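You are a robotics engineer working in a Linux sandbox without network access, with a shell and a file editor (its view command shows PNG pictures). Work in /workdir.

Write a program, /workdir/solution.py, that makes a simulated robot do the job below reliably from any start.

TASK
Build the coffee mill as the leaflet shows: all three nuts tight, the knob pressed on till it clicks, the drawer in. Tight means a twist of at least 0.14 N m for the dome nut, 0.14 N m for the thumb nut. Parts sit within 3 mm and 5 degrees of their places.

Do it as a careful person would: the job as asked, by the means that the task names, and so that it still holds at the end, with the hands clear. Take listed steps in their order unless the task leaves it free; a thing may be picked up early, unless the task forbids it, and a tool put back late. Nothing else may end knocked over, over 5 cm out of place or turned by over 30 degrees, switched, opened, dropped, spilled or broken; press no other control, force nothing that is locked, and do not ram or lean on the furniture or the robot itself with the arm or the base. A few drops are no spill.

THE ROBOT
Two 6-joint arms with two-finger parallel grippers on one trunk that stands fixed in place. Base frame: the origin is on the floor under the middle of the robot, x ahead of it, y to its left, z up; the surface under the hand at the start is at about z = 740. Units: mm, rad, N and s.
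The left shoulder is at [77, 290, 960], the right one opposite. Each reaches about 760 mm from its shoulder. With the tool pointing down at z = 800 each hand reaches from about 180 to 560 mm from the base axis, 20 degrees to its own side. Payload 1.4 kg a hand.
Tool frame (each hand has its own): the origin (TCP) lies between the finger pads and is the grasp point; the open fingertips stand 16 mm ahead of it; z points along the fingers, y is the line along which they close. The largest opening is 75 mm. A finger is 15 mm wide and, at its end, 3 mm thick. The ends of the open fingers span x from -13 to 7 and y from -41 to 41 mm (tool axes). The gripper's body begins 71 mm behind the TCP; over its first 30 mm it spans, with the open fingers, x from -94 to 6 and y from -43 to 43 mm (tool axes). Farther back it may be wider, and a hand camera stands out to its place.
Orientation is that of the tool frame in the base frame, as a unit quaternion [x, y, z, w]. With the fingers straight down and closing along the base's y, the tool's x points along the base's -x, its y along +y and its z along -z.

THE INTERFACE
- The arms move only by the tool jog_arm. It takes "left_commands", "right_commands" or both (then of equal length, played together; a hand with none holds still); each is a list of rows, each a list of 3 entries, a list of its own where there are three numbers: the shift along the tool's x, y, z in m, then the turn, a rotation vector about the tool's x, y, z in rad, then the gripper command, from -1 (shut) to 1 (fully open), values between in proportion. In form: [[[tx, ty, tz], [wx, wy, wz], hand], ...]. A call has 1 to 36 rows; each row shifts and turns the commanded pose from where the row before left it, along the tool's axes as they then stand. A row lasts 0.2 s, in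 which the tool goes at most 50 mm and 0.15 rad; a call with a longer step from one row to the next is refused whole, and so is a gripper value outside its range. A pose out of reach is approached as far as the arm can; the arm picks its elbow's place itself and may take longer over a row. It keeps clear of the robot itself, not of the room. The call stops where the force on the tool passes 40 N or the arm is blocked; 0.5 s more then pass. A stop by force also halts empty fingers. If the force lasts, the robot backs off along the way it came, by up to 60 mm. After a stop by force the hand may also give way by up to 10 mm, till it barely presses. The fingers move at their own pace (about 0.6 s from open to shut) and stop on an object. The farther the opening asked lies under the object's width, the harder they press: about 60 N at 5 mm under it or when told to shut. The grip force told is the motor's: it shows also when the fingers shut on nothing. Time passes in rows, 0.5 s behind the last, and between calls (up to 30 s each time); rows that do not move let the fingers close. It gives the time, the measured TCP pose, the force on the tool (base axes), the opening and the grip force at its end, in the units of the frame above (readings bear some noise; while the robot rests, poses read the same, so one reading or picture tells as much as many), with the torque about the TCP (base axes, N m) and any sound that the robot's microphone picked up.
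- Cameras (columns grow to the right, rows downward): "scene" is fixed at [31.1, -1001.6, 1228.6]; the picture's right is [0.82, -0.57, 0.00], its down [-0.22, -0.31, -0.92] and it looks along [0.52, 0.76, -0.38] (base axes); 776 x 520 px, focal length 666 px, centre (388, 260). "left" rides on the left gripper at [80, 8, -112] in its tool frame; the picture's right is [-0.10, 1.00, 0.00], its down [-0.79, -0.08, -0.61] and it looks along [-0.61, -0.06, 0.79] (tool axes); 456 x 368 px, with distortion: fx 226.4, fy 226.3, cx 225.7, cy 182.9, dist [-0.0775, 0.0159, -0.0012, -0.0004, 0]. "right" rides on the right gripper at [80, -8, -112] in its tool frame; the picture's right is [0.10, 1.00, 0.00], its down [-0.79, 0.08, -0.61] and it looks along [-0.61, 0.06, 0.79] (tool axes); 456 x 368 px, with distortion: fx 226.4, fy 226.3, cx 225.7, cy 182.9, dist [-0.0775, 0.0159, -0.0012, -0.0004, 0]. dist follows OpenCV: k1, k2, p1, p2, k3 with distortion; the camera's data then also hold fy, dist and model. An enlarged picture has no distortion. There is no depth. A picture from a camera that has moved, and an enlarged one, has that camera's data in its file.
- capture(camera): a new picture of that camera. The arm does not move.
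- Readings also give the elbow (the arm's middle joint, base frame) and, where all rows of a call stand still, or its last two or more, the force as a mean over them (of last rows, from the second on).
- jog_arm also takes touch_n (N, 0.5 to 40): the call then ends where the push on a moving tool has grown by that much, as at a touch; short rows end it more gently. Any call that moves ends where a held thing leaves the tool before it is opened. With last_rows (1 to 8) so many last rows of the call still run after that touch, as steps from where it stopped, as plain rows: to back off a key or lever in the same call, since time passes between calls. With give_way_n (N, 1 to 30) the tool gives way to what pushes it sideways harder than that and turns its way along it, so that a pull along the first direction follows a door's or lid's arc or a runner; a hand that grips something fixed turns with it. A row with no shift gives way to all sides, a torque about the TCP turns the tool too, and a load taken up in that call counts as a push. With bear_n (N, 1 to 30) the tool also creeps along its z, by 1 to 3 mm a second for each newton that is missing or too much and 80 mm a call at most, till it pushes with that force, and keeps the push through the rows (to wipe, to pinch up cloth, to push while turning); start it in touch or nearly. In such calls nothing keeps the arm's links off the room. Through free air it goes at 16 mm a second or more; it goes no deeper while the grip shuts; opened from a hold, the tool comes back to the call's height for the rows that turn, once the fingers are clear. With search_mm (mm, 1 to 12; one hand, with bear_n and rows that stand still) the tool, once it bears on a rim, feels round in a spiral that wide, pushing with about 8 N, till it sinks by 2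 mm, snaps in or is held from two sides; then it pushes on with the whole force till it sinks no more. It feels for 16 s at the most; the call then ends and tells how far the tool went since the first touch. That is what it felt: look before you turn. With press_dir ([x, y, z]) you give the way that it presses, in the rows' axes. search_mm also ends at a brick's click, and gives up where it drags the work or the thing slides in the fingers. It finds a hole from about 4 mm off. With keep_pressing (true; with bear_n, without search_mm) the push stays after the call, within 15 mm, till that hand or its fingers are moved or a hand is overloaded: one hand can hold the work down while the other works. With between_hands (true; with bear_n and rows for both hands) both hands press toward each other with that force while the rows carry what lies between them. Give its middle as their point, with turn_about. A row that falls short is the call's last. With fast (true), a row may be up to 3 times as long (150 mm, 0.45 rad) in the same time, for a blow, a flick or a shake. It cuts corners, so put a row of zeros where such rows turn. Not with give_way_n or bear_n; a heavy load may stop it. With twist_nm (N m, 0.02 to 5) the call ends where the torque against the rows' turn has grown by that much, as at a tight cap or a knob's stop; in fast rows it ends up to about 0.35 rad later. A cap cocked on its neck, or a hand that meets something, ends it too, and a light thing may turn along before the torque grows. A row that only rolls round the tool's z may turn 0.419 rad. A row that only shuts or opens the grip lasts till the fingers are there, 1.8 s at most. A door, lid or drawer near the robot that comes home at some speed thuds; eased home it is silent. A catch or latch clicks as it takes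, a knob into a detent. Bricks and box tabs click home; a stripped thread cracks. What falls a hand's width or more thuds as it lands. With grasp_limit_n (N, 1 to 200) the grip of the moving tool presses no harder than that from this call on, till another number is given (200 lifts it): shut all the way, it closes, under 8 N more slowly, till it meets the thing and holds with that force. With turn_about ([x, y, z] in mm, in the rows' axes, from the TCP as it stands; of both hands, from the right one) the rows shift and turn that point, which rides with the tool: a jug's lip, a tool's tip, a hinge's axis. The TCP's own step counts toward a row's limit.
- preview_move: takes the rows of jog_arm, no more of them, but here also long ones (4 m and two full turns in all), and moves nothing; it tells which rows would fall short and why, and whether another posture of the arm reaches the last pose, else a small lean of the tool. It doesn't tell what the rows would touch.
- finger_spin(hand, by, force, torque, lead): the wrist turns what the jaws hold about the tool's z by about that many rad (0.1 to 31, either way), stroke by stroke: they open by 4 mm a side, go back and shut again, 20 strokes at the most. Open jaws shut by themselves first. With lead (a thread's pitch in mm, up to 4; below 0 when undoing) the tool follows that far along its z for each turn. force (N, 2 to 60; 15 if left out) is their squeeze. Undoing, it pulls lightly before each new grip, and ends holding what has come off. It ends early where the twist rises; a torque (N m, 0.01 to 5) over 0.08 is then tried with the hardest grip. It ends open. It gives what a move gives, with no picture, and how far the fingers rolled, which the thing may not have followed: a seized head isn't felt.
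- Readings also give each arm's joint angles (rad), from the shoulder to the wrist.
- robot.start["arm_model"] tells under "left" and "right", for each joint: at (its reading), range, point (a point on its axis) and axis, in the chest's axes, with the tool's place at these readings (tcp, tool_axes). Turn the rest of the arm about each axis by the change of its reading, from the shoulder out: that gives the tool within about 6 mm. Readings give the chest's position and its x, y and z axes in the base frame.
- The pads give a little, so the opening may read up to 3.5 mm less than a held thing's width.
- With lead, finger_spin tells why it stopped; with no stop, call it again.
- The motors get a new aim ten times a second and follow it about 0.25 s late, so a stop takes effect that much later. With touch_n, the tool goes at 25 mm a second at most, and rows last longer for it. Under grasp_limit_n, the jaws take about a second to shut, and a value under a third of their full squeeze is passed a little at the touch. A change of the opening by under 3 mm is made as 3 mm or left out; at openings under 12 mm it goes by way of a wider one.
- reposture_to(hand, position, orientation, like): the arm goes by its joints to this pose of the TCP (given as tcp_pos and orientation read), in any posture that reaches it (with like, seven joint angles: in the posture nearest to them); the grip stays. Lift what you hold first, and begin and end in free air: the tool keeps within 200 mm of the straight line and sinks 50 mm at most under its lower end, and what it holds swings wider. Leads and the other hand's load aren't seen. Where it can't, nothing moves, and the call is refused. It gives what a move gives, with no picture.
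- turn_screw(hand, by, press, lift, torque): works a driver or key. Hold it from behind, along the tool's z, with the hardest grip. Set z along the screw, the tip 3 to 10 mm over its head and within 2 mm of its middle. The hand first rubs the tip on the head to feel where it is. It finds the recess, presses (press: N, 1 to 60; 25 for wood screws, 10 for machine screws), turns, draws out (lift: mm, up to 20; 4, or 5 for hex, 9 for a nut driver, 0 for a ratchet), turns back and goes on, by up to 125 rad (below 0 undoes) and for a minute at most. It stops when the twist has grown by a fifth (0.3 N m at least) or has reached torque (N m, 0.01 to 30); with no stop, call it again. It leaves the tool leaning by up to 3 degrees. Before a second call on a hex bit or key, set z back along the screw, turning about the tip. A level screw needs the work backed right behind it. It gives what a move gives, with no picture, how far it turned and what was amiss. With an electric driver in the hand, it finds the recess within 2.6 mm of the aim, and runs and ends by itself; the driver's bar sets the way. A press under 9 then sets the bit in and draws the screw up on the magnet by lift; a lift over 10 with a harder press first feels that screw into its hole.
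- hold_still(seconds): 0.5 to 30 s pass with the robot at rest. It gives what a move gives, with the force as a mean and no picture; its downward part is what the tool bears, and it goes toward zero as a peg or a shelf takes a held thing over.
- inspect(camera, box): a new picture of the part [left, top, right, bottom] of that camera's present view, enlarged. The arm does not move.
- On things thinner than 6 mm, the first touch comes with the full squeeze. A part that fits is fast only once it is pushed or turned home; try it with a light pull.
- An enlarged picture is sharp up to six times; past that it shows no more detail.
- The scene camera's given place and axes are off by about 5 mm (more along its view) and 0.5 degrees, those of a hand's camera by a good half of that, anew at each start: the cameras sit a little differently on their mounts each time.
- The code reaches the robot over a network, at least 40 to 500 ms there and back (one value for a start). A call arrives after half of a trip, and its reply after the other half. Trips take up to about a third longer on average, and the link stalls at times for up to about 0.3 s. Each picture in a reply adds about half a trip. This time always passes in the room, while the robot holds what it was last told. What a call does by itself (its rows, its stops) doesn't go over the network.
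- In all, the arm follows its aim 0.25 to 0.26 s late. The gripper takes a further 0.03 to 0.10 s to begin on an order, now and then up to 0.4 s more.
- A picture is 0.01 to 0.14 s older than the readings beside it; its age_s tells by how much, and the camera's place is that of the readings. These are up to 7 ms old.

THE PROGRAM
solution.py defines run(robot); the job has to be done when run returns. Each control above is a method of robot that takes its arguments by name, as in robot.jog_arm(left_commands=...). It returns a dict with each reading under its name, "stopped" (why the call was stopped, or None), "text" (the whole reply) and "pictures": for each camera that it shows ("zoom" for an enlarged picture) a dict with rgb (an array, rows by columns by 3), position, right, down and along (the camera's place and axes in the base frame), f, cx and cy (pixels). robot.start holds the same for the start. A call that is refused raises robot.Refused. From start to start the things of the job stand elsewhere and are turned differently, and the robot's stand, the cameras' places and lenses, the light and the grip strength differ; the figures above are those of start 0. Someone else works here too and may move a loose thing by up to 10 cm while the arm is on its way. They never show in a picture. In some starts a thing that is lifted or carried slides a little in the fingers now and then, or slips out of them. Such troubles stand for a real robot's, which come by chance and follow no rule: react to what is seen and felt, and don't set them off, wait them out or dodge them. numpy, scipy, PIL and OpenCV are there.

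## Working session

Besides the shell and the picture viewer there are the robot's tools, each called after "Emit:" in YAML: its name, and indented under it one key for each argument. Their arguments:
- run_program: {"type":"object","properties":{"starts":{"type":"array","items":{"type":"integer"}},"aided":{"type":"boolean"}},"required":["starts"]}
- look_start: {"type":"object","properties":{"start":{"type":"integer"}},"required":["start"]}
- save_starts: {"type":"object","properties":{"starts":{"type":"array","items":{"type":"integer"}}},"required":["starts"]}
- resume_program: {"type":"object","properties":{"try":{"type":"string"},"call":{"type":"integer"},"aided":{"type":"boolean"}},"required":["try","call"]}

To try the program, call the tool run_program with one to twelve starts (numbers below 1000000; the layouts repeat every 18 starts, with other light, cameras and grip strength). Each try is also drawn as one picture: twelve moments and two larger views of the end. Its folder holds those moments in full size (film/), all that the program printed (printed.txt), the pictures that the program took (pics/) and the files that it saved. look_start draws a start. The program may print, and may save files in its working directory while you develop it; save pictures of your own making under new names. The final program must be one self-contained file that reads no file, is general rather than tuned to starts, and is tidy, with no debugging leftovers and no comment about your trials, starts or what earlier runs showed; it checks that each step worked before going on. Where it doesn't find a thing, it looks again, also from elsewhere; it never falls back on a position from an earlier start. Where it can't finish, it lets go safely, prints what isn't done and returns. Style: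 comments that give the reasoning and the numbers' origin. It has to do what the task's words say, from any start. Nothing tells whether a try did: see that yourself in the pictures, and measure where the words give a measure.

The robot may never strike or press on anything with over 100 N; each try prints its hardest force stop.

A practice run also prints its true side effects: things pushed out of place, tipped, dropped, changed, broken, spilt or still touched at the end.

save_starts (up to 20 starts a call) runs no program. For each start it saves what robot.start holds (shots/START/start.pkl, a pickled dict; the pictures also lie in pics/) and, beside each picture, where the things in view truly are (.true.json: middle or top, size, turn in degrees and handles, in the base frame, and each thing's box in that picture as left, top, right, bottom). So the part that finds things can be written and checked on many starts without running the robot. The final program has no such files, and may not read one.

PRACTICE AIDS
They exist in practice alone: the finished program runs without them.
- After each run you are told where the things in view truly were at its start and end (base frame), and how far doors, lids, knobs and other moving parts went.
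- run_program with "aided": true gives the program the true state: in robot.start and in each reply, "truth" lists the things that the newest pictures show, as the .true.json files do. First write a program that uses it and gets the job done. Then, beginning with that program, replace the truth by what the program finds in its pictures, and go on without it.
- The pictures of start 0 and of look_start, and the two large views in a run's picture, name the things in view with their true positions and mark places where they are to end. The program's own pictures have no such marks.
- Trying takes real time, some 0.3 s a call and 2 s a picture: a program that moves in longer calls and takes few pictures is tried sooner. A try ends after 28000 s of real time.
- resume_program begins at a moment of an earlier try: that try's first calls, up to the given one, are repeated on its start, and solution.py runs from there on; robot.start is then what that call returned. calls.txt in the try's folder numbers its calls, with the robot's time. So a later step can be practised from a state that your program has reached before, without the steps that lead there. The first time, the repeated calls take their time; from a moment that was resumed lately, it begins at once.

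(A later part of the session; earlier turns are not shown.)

```bash
cd /workdir; ls; wc -l src/*.py; cat dev/e8.py; cat dev/common.py; cat dev/b.sh
```

```text
cases
dev
pics
runs
shots
solution.py
src
start0
v
   121 src/10_geometry.py
   220 src/20_camera.py
   195 src/25_shapes.py
    83 src/26_parts.py
   423 src/30_arm.py
   137 src/40_eyes.py
   268 src/50_plan.py
   219 src/55_find.py
   470 src/60_hands.py
    30 src/68_seats.py
    99 src/70_job.py
   186 src/72_mill.py
   170 src/74_nuts.py
   232 src/76_top.py
    51 src/80_run.py
  2904 total
LAST = None
MINUTES = 88
def _note(self, kind, *a):
    t = f'[{self.robot.n} {self.robot.t:.0f}s]'
    if kind == 'refit':
        th, T, borne, views, bl = a; dbg(t, 'refit', th.name, round(borne, 2), diff(th.T, T), 'at', show(T), 'snap', _SN[0] + 1)
        for v in views: snap(v, [(th.shape, T)], th.name, blockers=bl)
    elif kind == 'closer':
        th, sc, T, v = a; dbg(t, 'closer', th.name, round(sc, 2), show(T), 'snap', _SN[0] + 1); snap(v, [(th.shape, T)], 'closer ' + th.name)
    elif kind == 'trouble':
        import traceback; e = _sys.exc_info(); tb = traceback.extract_tb(e[2])
        dbg(t, '!! TROUBLE', e[1], '@', '>'.join(f.name for f in tb[1:]), '|', *[extra(x.reply)[:150] for x in self.arms[:1]])
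    elif kind == 'turning over': dbg(t, '== turning over', *a[:4], show(a[4]))
    elif kind == 'stock':
        tr = [x for e in self.robot.log[-60:] for x in truth_things(e[3].get('truth') or [])]; out = []
        for n, T in zip(a[::2], a[1::2]):
            o = [norm(x.middle - apply(T, SHAPES[n].middle)) for x in tr if x.name == n] if T is not None else None
            out.append(f'{n} MISSING' if T is None else f'{n} off {min(o):.0f}' if o and min(o) > 10 else '')
        dbg(t, 'stock', *filter(None, out))
    elif kind == 'plan':
        th, np_, nd, direct, way = a
        dbg(t, 'plan', th.name, np_, nd, 'direct' if direct else 'relay', way and (round(way[0], 2), way[1].side, (GRASPS[th.name] + ROUGH.get(th.name, [])).index(way[2]), show(way[3]), '->', show(way[4])), 'cpu', round(_time.process_time()))
    elif a and isinstance(a[0], Arm): dbg(t, kind, a[0].side, diff(a[1], a[0].T), 'F', a[0].force, 'w', a[0].width, extra(a[0].reply)[:200], *a[2:])
    else: dbg(t, kind, *[show(x) if np.shape(x) == (4, 4) else x for x in a])
Hands.note = _note
def run(robot):
    import traceback
    robot = Recorder(robot); got = resumed(robot)
    try:
        job, label = got or (Job(robot), None)
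        steps = job.steps(); names = [None] + [n for n, _ in steps]
        skip = False
        try:
            for n, f in steps[names.index(label):]:
                if skip and 'drawer' not in n: continue
                if not job.attempt(f):
                    dbg('!! GAVE UP', n); skip = 'thumb' not in n
                    if n in ('box', 'drawer'): break
                    try: job.start_afresh()
                    except Trouble: break
                else: checkpoint(job, n)
                _trim()
                if n == LAST: break
        except Cap: dbg('!! CAP')
        robot.cap = 1e18
        job.retire(); dbg('== end', robot.t)
    except Exception: dbg('!! CRASH', traceback.format_exc())
    finally:
        pickle.dump(robot.log, open('log.pkl', 'wb')); pickle.dump(robot.start, open('start.pkl', 'wb'))
cd /workdir; python dev/build.py dev/rec.py dev/session.py dev/common.py dev/$1.py && python -m pyflakes solution.py 2>/dev/null | head; python -c "import solution"
```

```bash
cd /workdir; cat dev/mock.py
```

```text
"""mock.py START [fail rate] [seed]: the whole job on an ideal robot with ideal eyes, to find slips of the pen"""
import sys, os, glob, pickle, random, time, traceback; sys.path.insert(0,'/workdir')
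import solution as S
from solution import *
start=sys.argv[1]; rate=float(sys.argv[2]) if len(sys.argv)>2 else 0; random.seed(int(sys.argv[3]) if len(sys.argv)>3 else 0)
run=sorted(glob.glob(f'/workdir/runs/*_start{start}/start.pkl'))[-1][:-10]
table,views,tr,_=loads_state(sorted(glob.glob(f'/workdir/cases/{os.path.basename(run)}_*finder.pkl'))[0]); del views
d=f'/tmp/mock{start}'; os.makedirs(d,exist_ok=True); os.chdir(d)
chance=lambda p=1: random.random()<rate*p
class Robot:
    class Refused(Exception): pass
    def __init__(s):
        s.start=pickle.load(open(run+'/start.pkl','rb')); s.t=0; s.state={}; s.twists=0
    def hold_still(s,seconds): return s.reply()
    def reply(s,stopped=None,text='',torque=0):
        r={'time':s.t,'stopped':stopped,'text':text}
        for side,(q,c,w) in s.state.items():
            T=job.arms[side=='right'].chain.forward(q)
            r.update({f'{side}_joint angles':np.insert(q,2,0),f'{side}_tcp_pos':T[:3,3],f'{side}_orientation':Rotation.from_matrix(T[:3,:3]).as_quat(),f'{side}_grip_width':w,f'{side}_wrist_force':np.zeros(3),f'{side}_wrist_torque':np.array([0,0,torque])})
        return r
    def jog_arm(s,left_commands=None,right_commands=None,**o):
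        side='left' if left_commands else 'right'; arm=job.arms[side=='right']; rows=left_commands or right_commands; ch=arm.chain
        q,c,w=s.state[side]; T=ch.forward(c); k=3 if o.get('fast') else 1; assert len(rows)<=36
        callers=[f.name for f in traceback.extract_stack()]
        if 'twist_nm' in o and (s.twists+1)%N==0: rows=rows[:4]
        for t,r,g in rows:
            assert norm(np.array(t))<=0.05*k and norm(np.array(r))<=0.15*k,(t,r,callers)
            T=T@pose(np.array(t)*1000,rot(r))
            for _ in range(3): c=c+np.linalg.solve(ch.jacobian(c),change_between(ch.forward(c),T))
            eff=c-arm.lift_at(c); q=np.clip(q,eff-Arm.BAND,eff+Arm.BAND); s.t+=0.2
        s.t+=0.8; stopped=None; torque=0
        if g>-1: w=(g+1)*37.5
        elif w>0.1 and (w>arm.width-0.01) and ('take' in callers or 'hold_crank' in callers): w=arm.grasp.width-1.8
        elif 'stroke' in callers or 'set_dome_nut' in callers[-4:] and 'grip' in callers: w=19.5 if not chance(0.1) else 5
        elif 'shut_drawer' in callers: w=0
        elif arm.held and 'travel' in callers and chance(): w=0
        if 'twist_nm' in o:
            s.twists+=1
            if s.twists%N==0: stopped='twist'; c=q.copy()
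        if 'tighten' in callers: torque=0.45
        if 'caught' in callers and not chance(5): q=s.state[side][0]
        if 'creep' in callers and 'enter' in callers and s.jam: q=s.state[side][0]
        s.state[side]=(q,c,w)
        return s.reply(stopped,'heard: snap' if 'push' in callers and random.random()<0.5 else '',torque)
    jam=False
N=17
class V: located=True
Eyes.look=lambda s,arm: V; Hands.close_up=lambda s,*a: V
S.fit=lambda shape,T,*a,**k: (T,0.1 if chance(0.3) else 0.8); S.agreement=lambda *a,**k: np.zeros(1)
def seek_thing(th,*a):
    if th.fallen and th.name in UPSET and random.random()<0.4 and not th.upset and not getattr(th,'done',0): th.done=1; return 0.8,th.lay(random.choice(UPSET[th.name])[0])
    if th.fallen and all(abs(th.lay(t)[2,2]-th.T[2,2])>0.001 for t in [None]+[e[0] for e in UPSET.get(th.name,[])]):
        return 0.8,th.lay((69.5,0,0) if th.name=='ring burr' and tilt_of(th.T)>1.3 else None)
    return 0.1 if chance() else 0.8,th.T
S.seek_thing=seek_thing; S.snap=lambda *a,**k: None
_e=Job.enter
def enter(s,*a,**k):
    Robot.jam=chance(2)
    try: return _e(s,*a,**k)
    finally: Robot.jam=False
Job.enter=enter
def take_stock(s):
    if not s.bench.things:
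        pool=truth_things(tr)
        for th in s.stock[:]:
            o=[x for x in pool if x.name==th.name]
            if o: th.T=o[0].T; pool.remove(o[0])
        s.stock[4].T=upright(*(s.stock[0].T[:2,3]+[0,140]))
    for th in s.stock[1:]:
        if th.seat is not None: th.T=s.stock[0].T@th.seat
        elif th.fallen or th.T is None or th.T[2,3]>TABLE+45:
            th.T=upright(450,-100)@resting(th.name) if th.T is None else th.T
            th.T=th.lay(); s.bench.things=[t for t in s.stock if t.T is not None]
            if s.bench.room(th.shape,th.T,[th])<3: th.T=pose(s.spots(th)[60])@resting(th.name)
            s.look_closer(th,[th.T])
    s.bench.things=[t for t in s.stock if t.T is not None]
Hands.take_stock=take_stock
_r=Bench.route
def route(s,arm,goal,wanted):
    got=_r(s,arm,goal,wanted)
    if got is None:
        print('\nno route',round(wanted),arm.side,arm.held and arm.held.name,arm.q,goal,show(arm.T),show(arm.true_pose(goal)),'rooms',list(s.headroom(arm,[arm.T,arm.true_pose(goal)])),s.apart(arm,arm.q),s.apart(arm,goal))
        keep=dict(job.__dict__); S._P(open(f'/tmp/noroute{start}.pkl','wb')).dump((s,arm,goal))
    return got
Bench.route=route
robot=Recorder(Robot()); job=Job(robot); job.eyes.map=table
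for arm in job.arms: robot.robot.state[arm.side]=(arm.q.copy(),arm.q.copy(),75.)
for n,f in job.steps():
    t0=robot.t; ok=job.attempt(f); print(n,ok,round(robot.t-t0),end='; ',flush=True)
    if not ok: break
job.retire(); print('\nend',round(robot.t),'cpu',round(time.process_time()))
print(''.join(l[:200]+'\n' for l in open('out.txt') if '!!' in l))
```

```bash
cd /workdir; export OMP_NUM_THREADS=1 OPENBLAS_NUM_THREADS=1; (timeout 280 python dev/mock.py 54 0.03 1 > /tmp/m1.txt 2>&1; timeout 280 python dev/mock.py 57 0.04 3 > /tmp/m3.txt 2>&1) & (timeout 280 python dev/mock.py 55 0.04 2 > /tmp/m2.txt 2>&1; timeout 280 python dev/mock.py 60 0.03 4 > /tmp/m4.txt 2>&1); wait; for i in 1 2 3 4; do echo "--- $i"; cut -c1-220 /tmp/m$i.txt | head -50; done
```

```text
--- 1
Trying again: the setting ring is not where it should be.
Trying again: the ring burr is not where it should be.
box True 216; Trying again: the spindle is not where it should be.
Trying again: the spindle has slipped out of the fingers.
Trying again: the spindle is not where it should be.
spindle True 238; ring burr True 53; hopper True 72; Trying again: the thumb nut is not where it should be.
first thumb nut True 292; second thumb nut True 247; lid True 51; sleeve True 56; Trying again: the setting ring has slipped out of the fingers.
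setting ring True 91; crank True 111; dome nut True 307; knob True 131; drawer True 103; closing of the drawer True 27; 
end 2000 cpu 68
[38 86s] !! TROUBLE the setting ring is not where it should be @ set_box>move_aside>put_down>find_again>miss | 

[54 129s] !! TROUBLE the ring burr is not where it should be @ set_box>move_aside>put_down>find_again>miss | 

[86 219s] !! TROUBLE the spindle is not where it should be @ <lambda>>see_to>set_spindle>bring>fetch>pick>take>find_again>miss | 

[110 290s] !! TROUBLE the spindle has slipped out of the fingers @ <lambda>>see_to>set_spindle>bring>go>travel>carry | 

[141 379s] !! TROUBLE the spindle is not where it should be @ <lambda>>see_to>set_spindle>bring>fetch>pick>take>find_again>miss | 

[247 624s] !! TROUBLE the thumb nut is not where it should be @ <lambda>>set_thumb_nut>bring>fetch>pick>take>find_again>miss | 

[508 1250s] !! TROUBLE the setting ring has slipped out of the fingers @ <lambda>>see_to>slip_on>over_spindle>bring>go>travel>carry | 


--- 2
box True 171; spindle True 51; ring burr True 57; hopper True 70; Trying again: the thumb nut has slipped out of the fingers.
first thumb nut True 300; Trying again: the thumb nut is not where it should be.
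second thumb nut True 277; lid True 53; sleeve True 58; setting ring True 59; crank True 71; dome nut True 271; knob True 130; drawer True 100; closing of the drawer True 27; 
end 1701 cpu 53
[161 377s] !! TROUBLE the thumb nut has slipped out of the fingers @ <lambda>>set_thumb_nut>bring>go>travel>carry | 

[271 658s] !! TROUBLE the thumb nut is not where it should be @ <lambda>>set_thumb_nut>bring>fetch>pick>take>find_again>miss | 


--- 3
Trying again: the spindle is not where it should be.
box True 167; Trying again: the spindle does not go in.
spindle True 284; ring burr True 57; hopper True 72; first thumb nut True 305; Trying again: the thumb nut has slipped out of the fingers.
Trying again: the fingers have missed the thumb nut.
second thumb nut True 394; lid True 48; Trying again: the sleeve is not where it should be.
sleeve True 75; setting ring True 60; crank True 103; dome nut True 271; knob True 134; drawer True 108; closing of the drawer True 27; 
end 2113 cpu 53
[26 63s] !! TROUBLE the spindle is not where it should be @ set_box>move_aside>put_down>find_again>miss | 

[221 364s] !! TROUBLE the spindle does not go in @ <lambda>>see_to>set_spindle>set_home>enter>enter | 

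[466 953s] !! TROUBLE the thumb nut has slipped out of the fingers @ <lambda>>set_thumb_nut>bring>go>travel>carry | 

[530 1107s] !! TROUBLE the fingers have missed the thumb nut @ <lambda>>set_thumb_nut>run_down>stroke | 

[623 1338s] !! TROUBLE the sleeve is not where it should be @ <lambda>>see_to>slip_on>over_spindle>bring>fetch>pick>take>find_again>miss | 


--- 4
box True 133; spindle True 55; ring burr True 57; hopper True 77; first thumb nut True 224; second thumb nut True 268; lid True 53; sleeve True 60; setting ring True 54; crank True 107; dome nut True 289; knob True 145; 
end 1656 cpu 48
```

```bash
cd /workdir; cat src/60_hands.py
```

```text
# ---------------------------------------------------------------------------------------------
# Handling things
# ---------------------------------------------------------------------------------------------

PARK = np.array([-1.3, 0.1, 1.6, 1.4, 1.57, 0])     # an arm swung out to its side
SURVEY = np.array([(-0.8, 0.05, 1.7, 1.45, 1.57, 0.2), (-0.6, 0.65, 1.1, 1.25, 1.45, 0.6),
                   (0, 0.75, 0.95, 1.25, 1.7, -0.5), (0.45, 0.7, 1.0, 1.25, 1.57, 0.2),
                   (0.9, 0.25, 1.6, 1.4, 1.4, 0.4), (0.3, 0.0, 1.75, 1.45, 1.7, -0.6),
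                   (0, 0.3, 1.5, 1.35, 1.85, -1.65), (0, -0.15, 1.8, 1.3, 1.4, 0.05),
                   (0.1, 0.4, 1.4, 1.35, 1.57, 1.4)])
SEEN = 0.25                         # of its outline; where a thing is, 0.35 to 0.9 is borne out, else up to 0.15
STANDING = np.diag([6, 6, 0, 0, 0, 0.08])[:, [0, 1, 5]]     # how a thing on the table may be off


class Hands:
    """Both arms, with the eyes that guide them."""

    HOVER = 40 * EZ                 # over a grasp, where the hand stops to look
    SWEEP = 135.0                   # mm round the TCP that a turning hand needs, and some to spare
    ELBOW_ROOM = 50.0               # mm beside the box, for the hand to take a thing there

    def __init__(self, robot):
        self.robot = robot
        self.lane = None                # the box's way to where the mill is built
        self.surveys = 0
        self.stock = [Thing(name) for name in INVENTORY]
        self.left, self.right = self.arms = [Arm(robot, side) for side in ("left", "right")]
        self.eyes = Eyes(robot)
        self.bench = Bench(self.arms)

    def survey(self):
        """Pictures of the whole table. The first survey also maps it, and calibrates by the map."""
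        eyes, shots = self.eyes, []
        new = eyes.map.edges is None
        elsewhere = np.sin(2.4 * self.surveys) * np.array([0.2, 0, 0, 0, 0, 0.2])
        self.surveys += 1
        for arm in sorted(self.arms, key=lambda arm: -norm(arm.chain.base - eyes.scene.eye)):
            self.park(self.other(arm))
            arm.opening = Arm.OPEN
            stations = [q for q in SURVEY + elsewhere if min(self.bench.headroom(arm, [arm.true_pose(q)])) > 25]
            for q in stations:
                arm.bias = np.zeros(6)
                self.travel(arm, q)
                if new and arm not in eyes.mounted:
                    eyes.find_mount(arm)
                shots.append((arm, eyes.capture(arm) if new else eyes.look(arm), arm.q, arm.slack))
        # The arm nearer to the scene camera came last, and now gets out of its sight.
        self.travel(arm, min([PARK, *stations], key=lambda q: eyes.hidden_by(arm.body(q))))
        tiles = eyes.scene_tiles([TRUNK] + [arm.body(arm.q) for arm in self.arms])
        if new:
            eyes.calibrate(tiles, shots)
        return tiles + [view for _, view, _, _ in shots]

    def take_stock(self):
        """Find all that lies on the table. What is fitted stays on the box, and the stand is screwed down."""
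        finder, box, doubtful = Finder(self.eyes.map, self.survey()), self.stock[0], {}
        before, fitted = box.T, [thing for thing in self.stock if thing.seat is not None]
        for thing in [box] + fitted + [thing for thing in self.stock[1:] if thing not in fitted]:
            if thing in fitted:
                thing.T = box.T @ thing.seat
            elif thing.name != "stand" or thing.T is None:
                guesses = finder.find(thing)
                score, T = guesses[0] if guesses else (0, None)
                thing.T = T if score > 0.6 else None        # true parts score 0.5 to 1.5, false ones up to 0.6
                if score < 0.75 or thing.fallen:
                    doubtful[thing] = [T for _, T in guesses[:4]]
            if thing is box and fitted:
                box.T = before if box.T is None else max(box.T @ turns(4), key=lambda T: T[:, 0] @ before[:, 0])
            if thing.T is not None:
                finder.explain(thing.shape, thing.T)
        self.bench.things = [thing for thing in self.stock if thing.T is not None]
        for thing, guesses in doubtful.items():
            if thing is not box:
                self.look_closer(thing, guesses)
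                self.bench.things = [thing for thing in self.stock if thing.T is not None]
        self.note("stock", *[x for thing in self.stock for x in (thing.name, thing.T)])

    def look_closer(self, thing, guesses):
        """Settle by pictures from nearby at which of the guesses a thing lies, if at any."""
        results = [(0.3, None)]
        for T in guesses:
            found, thing.T = thing.T, T
            idle = max(self.arms, key=lambda arm: norm(arm.chain.base - thing.middle))
            self.park(idle)
            arm = self.bench.room(thing.shape, T, [thing]) > -5 and self.watch(idle, thing.middle, [thing], True)
            if arm:
                view = self.close_up(arm, self.eyes.look(arm), thing.middle + block(*[thing.shape.radius + 8] * 2, [0]))
                results.append(seek_thing(thing, [view], self.blockers(thing)))
                self.note("closer", thing, *results[-1], view)
            elif found is T:
                results.append((0.4, T))
            if results[-1][0] > 0.45:
                break
        thing.T = max(results, key=first)[1]

    def other(self, arm):
        return self.right if arm is self.left else self.left

    # Moving

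    def travel(self, arm, q):
        """Through free air; slowly with a part, so that it doesn't roll far if it slips."""
        for _ in range(2):
            wanted = 15 + 2 * arm.load      # the arm sags under a load
            stations = self.bench.route(arm, q, wanted) or self.bench.route(arm, q, wanted / 3)
            if stations is None:
                raise Trouble(f"the {arm.side} hand finds no free way")
            stopped = arm.follow(arm.sweep_to(stations, 0.35 if arm.held else 1), surely=True)
            self.carry(arm)
            if stopped != "out of reach":
                break
        if stopped:
            raise Trouble(f"the {arm.side} arm was stopped on its way ({stopped})")

    def go(self, arm, T):
        self.park(self.other(arm))
        arm.bias = np.zeros(6)
        self.travel(arm, arm.angles(T))

    def park(self, arm):
        """Swing an arm out of the way, unless its fingers are shut on something."""
        if abs(arm.q[0] - PARK[0]) > 0.1 and not (arm.opening == 0 and arm.width > 1):
            arm.bias = np.zeros(6)
            self.travel(arm, PARK)

    def slide(self, arm, T, speed=60, **options):
        stopped = arm.follow(arm.line_to(T, speed), **options)
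        self.carry(arm)
        return stopped

    def rise(self, arm, height):
        """Straight up as far as the arm gets, and on from there with the shoulder alone."""
        start = arm.T
        part = next((part for part in (1, 0.7, 0.4) if arm.reaches(shifted(start, part * height * EZ))), 0)
        if part:
            self.slide(arm, shifted(start, part * height * EZ), free=arm.held is None)
        if part < 1:
            rest = (1 - part) * height / arm.levers(arm.q, (0, 0, 0))[2, 1]
            arm.follow(arm.sweep_to([arm.q + np.eye(6)[1] * rest], 0.4))
            self.carry(arm)

    def carry(self, arm):
        thing = arm.held
        if thing:
            thing.T = arm.T @ arm.hold
            if arm.width < 0.3 * arm.gripped:
                arm.held, arm.load, thing.fallen = None, 0.0, True
                if thing.seat is None:
                    thing.T = thing.lay()
                raise Trouble(f"the {thing.name} has slipped out of the fingers")

    def grip(self, arm, opening, **options):
        arm.opening = opening
        arm.play([arm.command] * 3, False, **options)
        arm.gripped = arm.width

    # Seeing

    def close_up(self, arm, wide, points):
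        return self.eyes.enlarged(arm.side, wide, points, 8)

    def blockers(self, thing, part_of=None):
        """What may hide a thing."""
        return [(shape, T) for shape, T in self.bench.solids([thing, part_of], whole=False)
                if shape.distance(T, thing.middle) < 200]

    def refit(self, thing, views, freedom, reach, part_of=None, starts=None):
        """Correct a thing's pose by the views; gives the share of its outline that they bear out.

        Of several starts, the first is preferred a little."""
        blockers = self.blockers(thing, part_of)
        fits = [fit(thing.shape, start, views, freedom, reach, blockers) for start in starts or [thing.T]]
        T, borne = fits[np.argmax([borne - 0.02 * (k > 0) for k, (_, borne) in enumerate(fits)])]
        self.note("refit", thing, T, borne, views, blockers)
        if borne > SEEN:
            thing.T = T
        return borne

    def find_again(self, thing, views):
        """Seek a thing on the table within a few centimetres of where it should be."""
        borne, T = seek_thing(thing, views, self.blockers(thing))
        self.note("refit", thing, T, borne, views, self.blockers(thing))
        if borne < SEEN:
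            thing.mistakes.append(thing.middle)
            self.miss(thing)
        thing.T = T

    @staticmethod
    def miss(thing):
        if thing.seat is not None and not thing.home:
            thing.seat, thing.fallen = None, True
        raise Trouble(f"the {thing.name} is not where it should be")

    def note(self, *what):
        pass

    def watch(self, arm, point, but, near=False):
        """Bring the other hand's camera to where it sees the point across the first one's view,
        out of that hand's way unless it may come near. Gives the other arm, or None if it can't."""
        other = self.other(arm)
        other.opening = Arm.OPEN
        home = np.arctan2(*(other.chain.base - point)[1::-1])
        across = unit((apply(arm.T, arm.mount[:3, 3]) - point)[:2])
        probes = point + block(9, 9, (-6, 10))
        solids, options = self.bench.solids(but, other), []
        for swing, slope, distance in product(np.radians(range(-60, 61, 20)),
                                              np.radians((35, 45, 55) if near else (20, 30, 40)),
                                              (240, 300, 390) if near else (270, 330, 390)):
            way = heading(home + swing)
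            eye = point + distance * (way * np.cos(slope) + EZ * np.sin(slope))
            # So leaned, the camera looks straight at the point and has much table below it.
            R = hand_axes(home + swing + np.pi, np.radians(53) - slope)
            tool = pose(eye - R @ other.mount[:3, 3], R)
            aside = norm((apply(tool, gripper(Arm.OPEN).knots) - point)[:, :2]).min()
            q = other.chain.solve(tool)
            # The working arm may still move by some centimetres.
            if other.chain.margin(q) > 0.15 and (near or aside > self.SWEEP) and self.bench.apart(other, q) > 200:
                hidden = np.any([shape.hides(T, probes, eye) for shape, T in solids], 0).mean()
                if hidden < 0.8:
                    options.append((2 * hidden + (way[:2] @ across) ** 2 + abs(swing) / 4 + slope / 2
                                    + distance / 600, tool))
        for _, tool in sorted(options, key=first):
            other.bias = np.zeros(6)
            if min(self.bench.headroom(other, [tool])) > 25 and other.reaches(tool):
                self.travel(other, other.angles(tool))
                return other
        self.note("no watcher", len(options))
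        return None

    # Picking up and putting down

    def options(self, thing, places, approach, arms, grasps):
        return {(arm, grasp): (cost + grasp.cost / 2 + thing.tried.count((arm, grasp)) / 3, place)
                for arm in arms if grasps
                for grasp, (cost, place) in self.bench.holds(arm, thing, places, grasps, approach).items()}

    def picks(self, thing):
        places = thing.T @ turns(ALIKE.get(thing.name, 24))
        return (self.options(thing, places, self.HOVER, self.arms, GRASPS[thing.name])
                or self.options(thing, places, self.HOVER, self.arms, ROUGH.get(thing.name, [])))

    def serving(self, thing, offers, places, most=16):
        """The cheapest few of each arm's offered grasps, as far as they work at one of the places too."""
        found = {}
        for arm in self.arms:
            grasps = sorted((g for a, g in offers if a is arm), key=lambda g: offers[arm, g][0])
            found |= self.options(thing, places, self.HOVER, [arm], grasps[:most])
        return found

    @staticmethod
    def best(picks, drops):
        """The cheapest grasp that serves at both ends: cost, arm, grasp, and the two places."""
        return min(((picks[key][0] + drops[key][0], *key, picks[key][1], drops[key][1])
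                    for key in picks if key in drops), key=lambda way: way[0], default=None)

    def spots(self, thing):
        """Free places on the table for a thing, the handiest for the left arm first."""
        grid = self.eyes.map.coarse[::4, ::4].reshape(-1, 3)
        size = norm(apply(resting(thing.name), thing.shape.knots)[:, :2]).max()
        reach = norm((grid - self.left.chain.base)[:, :2])
        cost = np.abs(reach - 380) + 0.15 * norm(grid - thing.middle)
        rim = self.eyes.map.inside(grid) - 0.6 * size
        cost += np.where(rim < 25, np.inf, np.maximum(70 - rim, 0))
        for other in self.bench.things:
            if other is not thing:
                room = other.shape.distance(other.T, grid + [0, 0, 8]) - size
                cost += np.where(room < 10, np.inf, 2 * np.maximum(45 - room, 0))
        cost[beside(self.lane, grid) < size + 25] = np.inf
        cost[beside(self.lane[-1:], grid) < size + self.ELBOW_ROOM] = np.inf
        return grid[[k for k in np.argsort(cost) if cost[k] < np.inf]]

    def relay(self, thing, picks, drops):
        """A way to set a thing down where it can be taken in one of the grasps that drops needs."""
        alike = turns(ALIKE.get(thing.name, 24))
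        plain = is_round(thing.name, resting(thing.name))
        spots = self.spots(thing)[:120]
        ways = []
        for spot in spots if picks else []:
            for turn in turns(1 if plain else 12):
                places = pose(spot) @ turn @ resting(thing.name) @ alike
                there = self.best(picks, self.serving(thing, picks, places, 8))
                onward = there and self.best(self.serving(thing, drops, places, 8), drops)
                if onward and self.bench.room(thing.shape, places[0], [thing]) > 8:
                    ways.append((there[0] + onward[0], *there[1:]))
            if len(ways) >= (3 if plain else 8):
                break
        return min(ways, key=lambda way: way[0], default=None)

    def fetch(self, thing, goals, approach, arms, grasps=None):
        """Take a thing so that one of the arms can bring it to one of the goals; gives both."""
        grasps = grasps or GRASPS[thing.name]
        for _ in range(8):
            if thing.upset:
                self.turn_over(thing)
                continue
            drops = self.options(thing, goals, approach, arms, grasps)
            picks = self.picks(thing)
            way = self.best(picks, drops)
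            direct = way is not None
            way = way or self.relay(thing, picks, drops)
            self.note("plan", thing, len(picks), len(drops), direct, way)
            if way is None:
                raise Trouble(f"no grasp was found for the {thing.name}")
            _, arm, grasp, thing.T, goal = way
            if self.pick(arm, thing, grasp):
                if direct:
                    return arm, goal
                self.put_down(arm, goal)
        raise Trouble(f"the {thing.name} could not be picked up")

    def move_aside(self, thing):
        """Gives whether there was a way to do it."""
        if thing.upset:
            self.turn_over(thing)
            return True
        picks = self.picks(thing)
        way = self.relay(thing, picks, {(self.left, g): (g.cost, None) for g in GRASPS[thing.name]})
        self.note("plan", thing, len(picks), 0, False, way)
        if way is not None:
            _, arm, grasp, thing.T, goal = way
            if self.pick(arm, thing, grasp):
                self.put_down(arm, goal)
        return way is not None

    def turn_over(self, thing):
        """Turn a fallen part as far towards upright as one grip allows; it tips the rest of the way."""
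        name, (turn, point, width) = thing.name, thing.upset
        low = max(apply(resting(name, turn), point)[2] - 8, 1.5)
        grasps = [Grasp(name, point, low, way + 90 * bool(turn[0]), lean, width, 8, turn=turn)
                  for way in (0, 180) for lean in (-45, -35, -20, 0, 20, 35, 45, 55)]
        grasps = [grasp for grasp in grasps if gripper(round(width) + 3).gap(grasp.T, thing.shape, np.eye(4)) > 0]
        places = thing.T @ turns(24 if is_round(name, thing.T) else 1)
        picks = self.options(thing, places, self.HOVER, self.arms, grasps)
        spots = self.spots(thing)[:160:10]
        for part in (*np.arange(0, 0.65, 0.05), 1):         # at worst it is only laid down handier
            tilted = turns(12) @ resting(name, tuple(part * np.array(turn)))
            places = np.vstack([pose(spot + 2 * EZ) @ tilted for spot in spots])
            way = self.best(picks, self.serving(thing, picks, places))
            if way:
                _, arm, grasp, thing.T, goal = way
                self.note("turning over", name, turn, part, arm.side, goal)
                if self.pick(arm, thing, grasp):
                    self.put_down(arm, goal)
                return
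        raise Trouble(f"the {name} cannot be turned over")

    def take(self, arm, thing, grasp, hover=HOVER):
        """Close the fingers on a thing; gives whether they hold it as meant."""
        arm.opening, arm.grasp = grasp.opening, grasp
        planned = thing.T @ grasp.T
        thing.tried.append((arm, grasp))
        self.go(arm, shifted(planned, hover))
        self.find_again(thing, [self.close_up(arm, self.eyes.look(arm), apply(thing.T, thing.shape.knots))])
        tool = thing.T @ grasp.T
        if norm(change_between(planned, tool)[3:]) > 0.4:       # it lies otherwise than was thought
            return False
        self.slide(arm, shifted(tool, 14 * EZ))
        arm.settle(shifted(tool, 14 * EZ), 3)
        self.slide(arm, tool, 25)
        arm.settle(tool, 1.3, (0, 0, TIP))
        self.grip(arm, 0)
        self.note("shut", arm, tool)
        rough = grasp in ROUGH.get(thing.name, [])
        if abs(arm.width + 1.8 - grasp.width) > (6.5 if rough or thing.name == "box" else 3) or arm.width < 0.5:
            self.grip(arm, grasp.opening)
            self.rise(arm, self.HOVER[2])
            return False
        thing.tried.pop()
        # The fingers have pushed it to their middle, and perhaps turned it.
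        across, pads = arm.T[:3, 1], apply(arm.T, (0, 0, TIP - 3))
        thing.T = shifted(thing.T, across * (across @ (arm.T - tool)[:3, 3]))
        if thing.name == "spindle":
            askew = np.arcsin(across @ thing.T[:3, 2]) * np.sign(np.cross(across, thing.T[:3, 2])[2])
            thing.T = pose(pads, rot(EZ * askew)) @ shifted(thing.T, -pads)
        arm.held, arm.hold = thing, inv(arm.T) @ thing.T
        arm.load_point = apply(arm.hold, thing.shape.middle)
        return True

    def pick(self, arm, thing, grasp):
        if not self.take(arm, thing, grasp):
            return False
        above, thing.seat, thing.home = shifted(arm.T, self.HOVER), None, False
        arm.bear(WEIGHT.get(thing.name, 0.1))
        self.slide(arm, above, free=False)
        self.note("lifted", arm, above)
        arm.settle(above, 7, turn=0.06, tries=3)
        self.lift_off(arm)
        return True

    def lift_off(self, arm):
        """Raise a held thing straight up, if it is on the mill."""
        thing, box = arm.held, self.stock[0]
        if beside(box.T[None], thing.middle[None]) < 25:
            top = max(apply(other.T, other.shape.knots)[:, 2].max() for other in self.bench.things
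                      if other is box or other.seat is not None)
            for _ in range(4):
                rest = top + 5 - apply(thing.T, thing.shape.knots)[:, 2].min()
                if rest < 0:
                    return
                self.rise(arm, min(rest + 10, 60))
            raise Trouble(f"the {thing.name} does not come off the mill")

    def check_hold(self, arm, views):
        """The pads centre a thing, but it may slide and pivot between them, and roll onto a facet."""
        self.carry(arm)
        thing, axes, pads = arm.held, arm.T[:3, :3], apply(arm.T, (0, 0, 11))
        origin, axis = thing.T[:3, 3], thing.T[:3, 2]
        freedom = np.hstack([np.vstack([axes * [2, 0.4, 2], np.zeros((3, 3))]),
                             lever(axes.T, pads, origin) * [0.01, 0.03, 0.01],
                             lever([axis], origin, origin) * 0.02])
        starts = [pose(pads + slid * EZ, rot(pivot * axes[:, 1])) @ shifted(thing.T, -pads)
                  for slid, pivot in ((0, 0), (-4, 0), (0, 0.1), (0, -0.1))]
        if thing.name == "hopper":
            starts += [thing.T @ pose(R=rot(EZ * roll)) for roll in np.linspace(-0.22, 0.22, 12)]
        if self.refit(thing, views, freedom, 3, starts=starts) < SEEN:
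            raise Trouble(f"the {thing.name} is not seen between the fingers")
        self.refit(thing, views, freedom, 1.5)
        arm.hold = inv(arm.T) @ thing.T

    def put_down(self, arm, goal):
        thing = arm.held
        # However it has turned in the fingers, the hand keeps the heading that was planned for it.
        askew = rotvec((goal @ arm.grasp.T @ arm.hold @ inv(goal))[:3, :3])[2]
        middle = apply(goal, thing.shape.middle)
        goal = pose(middle, rot(EZ * askew)) @ shifted(goal, -middle)
        self.go(arm, shifted(goal @ inv(arm.hold), self.HOVER))
        self.eyes.look(arm)
        tool = goal @ inv(arm.hold)
        self.slide(arm, shifted(tool, 8 * EZ), free=False)
        arm.settle(shifted(tool, 8 * EZ), 3)
        self.slide(arm, shifted(tool, -1 * EZ), 20, free=False)
        self.note("down", arm, tool)
        self.release(arm)
        thing.T = shifted(goal, (thing.T - goal)[:3, 3] * [1, 1, 0])
        self.rise(arm, self.HOVER[2])
        self.find_again(thing, [self.eyes.look(arm)])

    def release(self, arm):
        arm.bear(0)
        self.carry(arm)
        self.grip(arm, arm.grasp.opening)
        arm.held = None

    def lay_down(self, arm):
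        thing = arm.held
        self.lift_off(arm)
        for spot in self.spots(thing)[:120]:
            places = [T for T in pose(spot) @ turns(12) @ resting(thing.name)
                      if self.bench.room(thing.shape, T, [thing]) > 8]
            for _, goal in self.options(thing, np.reshape(places, (-1, 4, 4)), self.HOVER, [arm], [arm.grasp]).values():
                return self.put_down(arm, goal)
        raise Trouble(f"there is no room to lay the {thing.name} down")

    def let_go(self, arm):
        """Empty a hand and draw it back. What is fitted stays, and the rest goes onto the table."""
        thing = arm.held
        if thing and thing.seat is None and thing.name != "box":
            where = inv(self.stock[0].T) @ thing.T
            # Drawn off the spindle, a part would take it along; let go of, it often slides home.
            if thing.name not in THREADED or norm(where[:2, 3]) > 8 or where[2, 3] > SPINDLE_TOP - 8 - THREADED[thing.name]:
                return self.lay_down(arm)
            thing.seat = where
        arm.held, arm.load, arm.opening = None, 0.0, max(arm.opening, min(arm.width + 14, Arm.OPEN))
        arm.play([arm.q] * 4, False)
        if min(self.bench.headroom(arm, [arm.T])) < 20:
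            if arm.T[2, 2] > -0.65:     # a hand that reaches in from the side goes back the same way
                self.slide(arm, shifted(arm.T, -45 * arm.T[:3, 2]))
            self.rise(arm, 45)
```

```bash
cd /workdir; cat /tmp/m4.txt; cat src/80_run.py; tail -5 /tmp/mock60/out.txt | cut -c1-250
```

```text
box True 133; spindle True 55; ring burr True 57; hopper True 77; first thumb nut True 224; second thumb nut True 268; lid True 53; sleeve True 60; setting ring True 54; crank True 107; dome nut True 289; knob True 145; drawer True 101; closing of the drawer True 27; 
end 1656 cpu 48


    # The whole

    def steps(self):
        """Each step as its name and what does it."""
        def part(name, put_on):
            return name, lambda: self.see_to(name, put_on)

        return [("box", self.set_box), part("spindle", self.set_spindle), part("ring burr", self.set_burr),
                part("hopper", self.set_hopper),
                ("first thumb nut", lambda: self.set_thumb_nut(STUDS[0])),
                ("second thumb nut", lambda: self.set_thumb_nut(STUDS[1])),
                part("lid", self.set_lid), part("sleeve", self.slip_on), part("setting ring", self.slip_on),
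                part("crank", self.set_crank), ("dome nut", self.set_dome_nut), ("knob", self.press_knob),
                ("drawer", self.set_drawer), ("closing of the drawer", self.shut_drawer)]

    def start_afresh(self):
        """With empty hands, and a new look at everything."""
        for move, arm in product((self.let_go, self.park), self.arms[::-1]):
            if self.bench.things:
                move(arm)
        self.take_stock()

    def attempt(self, step):
        """Gives whether the step has worked out, in a few tries."""
        for tries in range(6):
            try:
                if tries or not self.bench.things:
                    self.start_afresh()
                step()
                return True
            except (Trouble, self.robot.Refused, ValueError) as trouble:
                self.note("trouble")
                print(f"Trying again: {trouble}.")
        return False

    def retire(self):
        for move, arm in product((self.let_go, self.park), self.arms[::-1]):
            try:
                move(arm)
            except (Trouble, self.robot.Refused, ValueError) as trouble:
                print(f"While drawing the hands back: {trouble}.")


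def run(robot):
    job = Job(robot)
    steps = job.steps()
    while steps and job.attempt(steps[0][1]):
        del steps[0]
    job.retire()
    print("Not done: " + ", ".join(name for name, _ in steps) if steps else "The mill is built.")
[676 1648s] located [True]
[676 1648s] refit box 0.8 [0. 0. 0. 0. 0. 0.] at [ 366.43  130.03  740.   -164.19    0.  ] snap 1
[676 1648s] located [True]
[676 1648s] refit drawer 0.8 [0. 0. 0. 0. 0. 0.] at [ 348.79  192.32  752.5  -164.19    0.  ] snap 1
[676 1648s] drawer at [ -0.   -64.74  12.5   -0.     0.  ]
```

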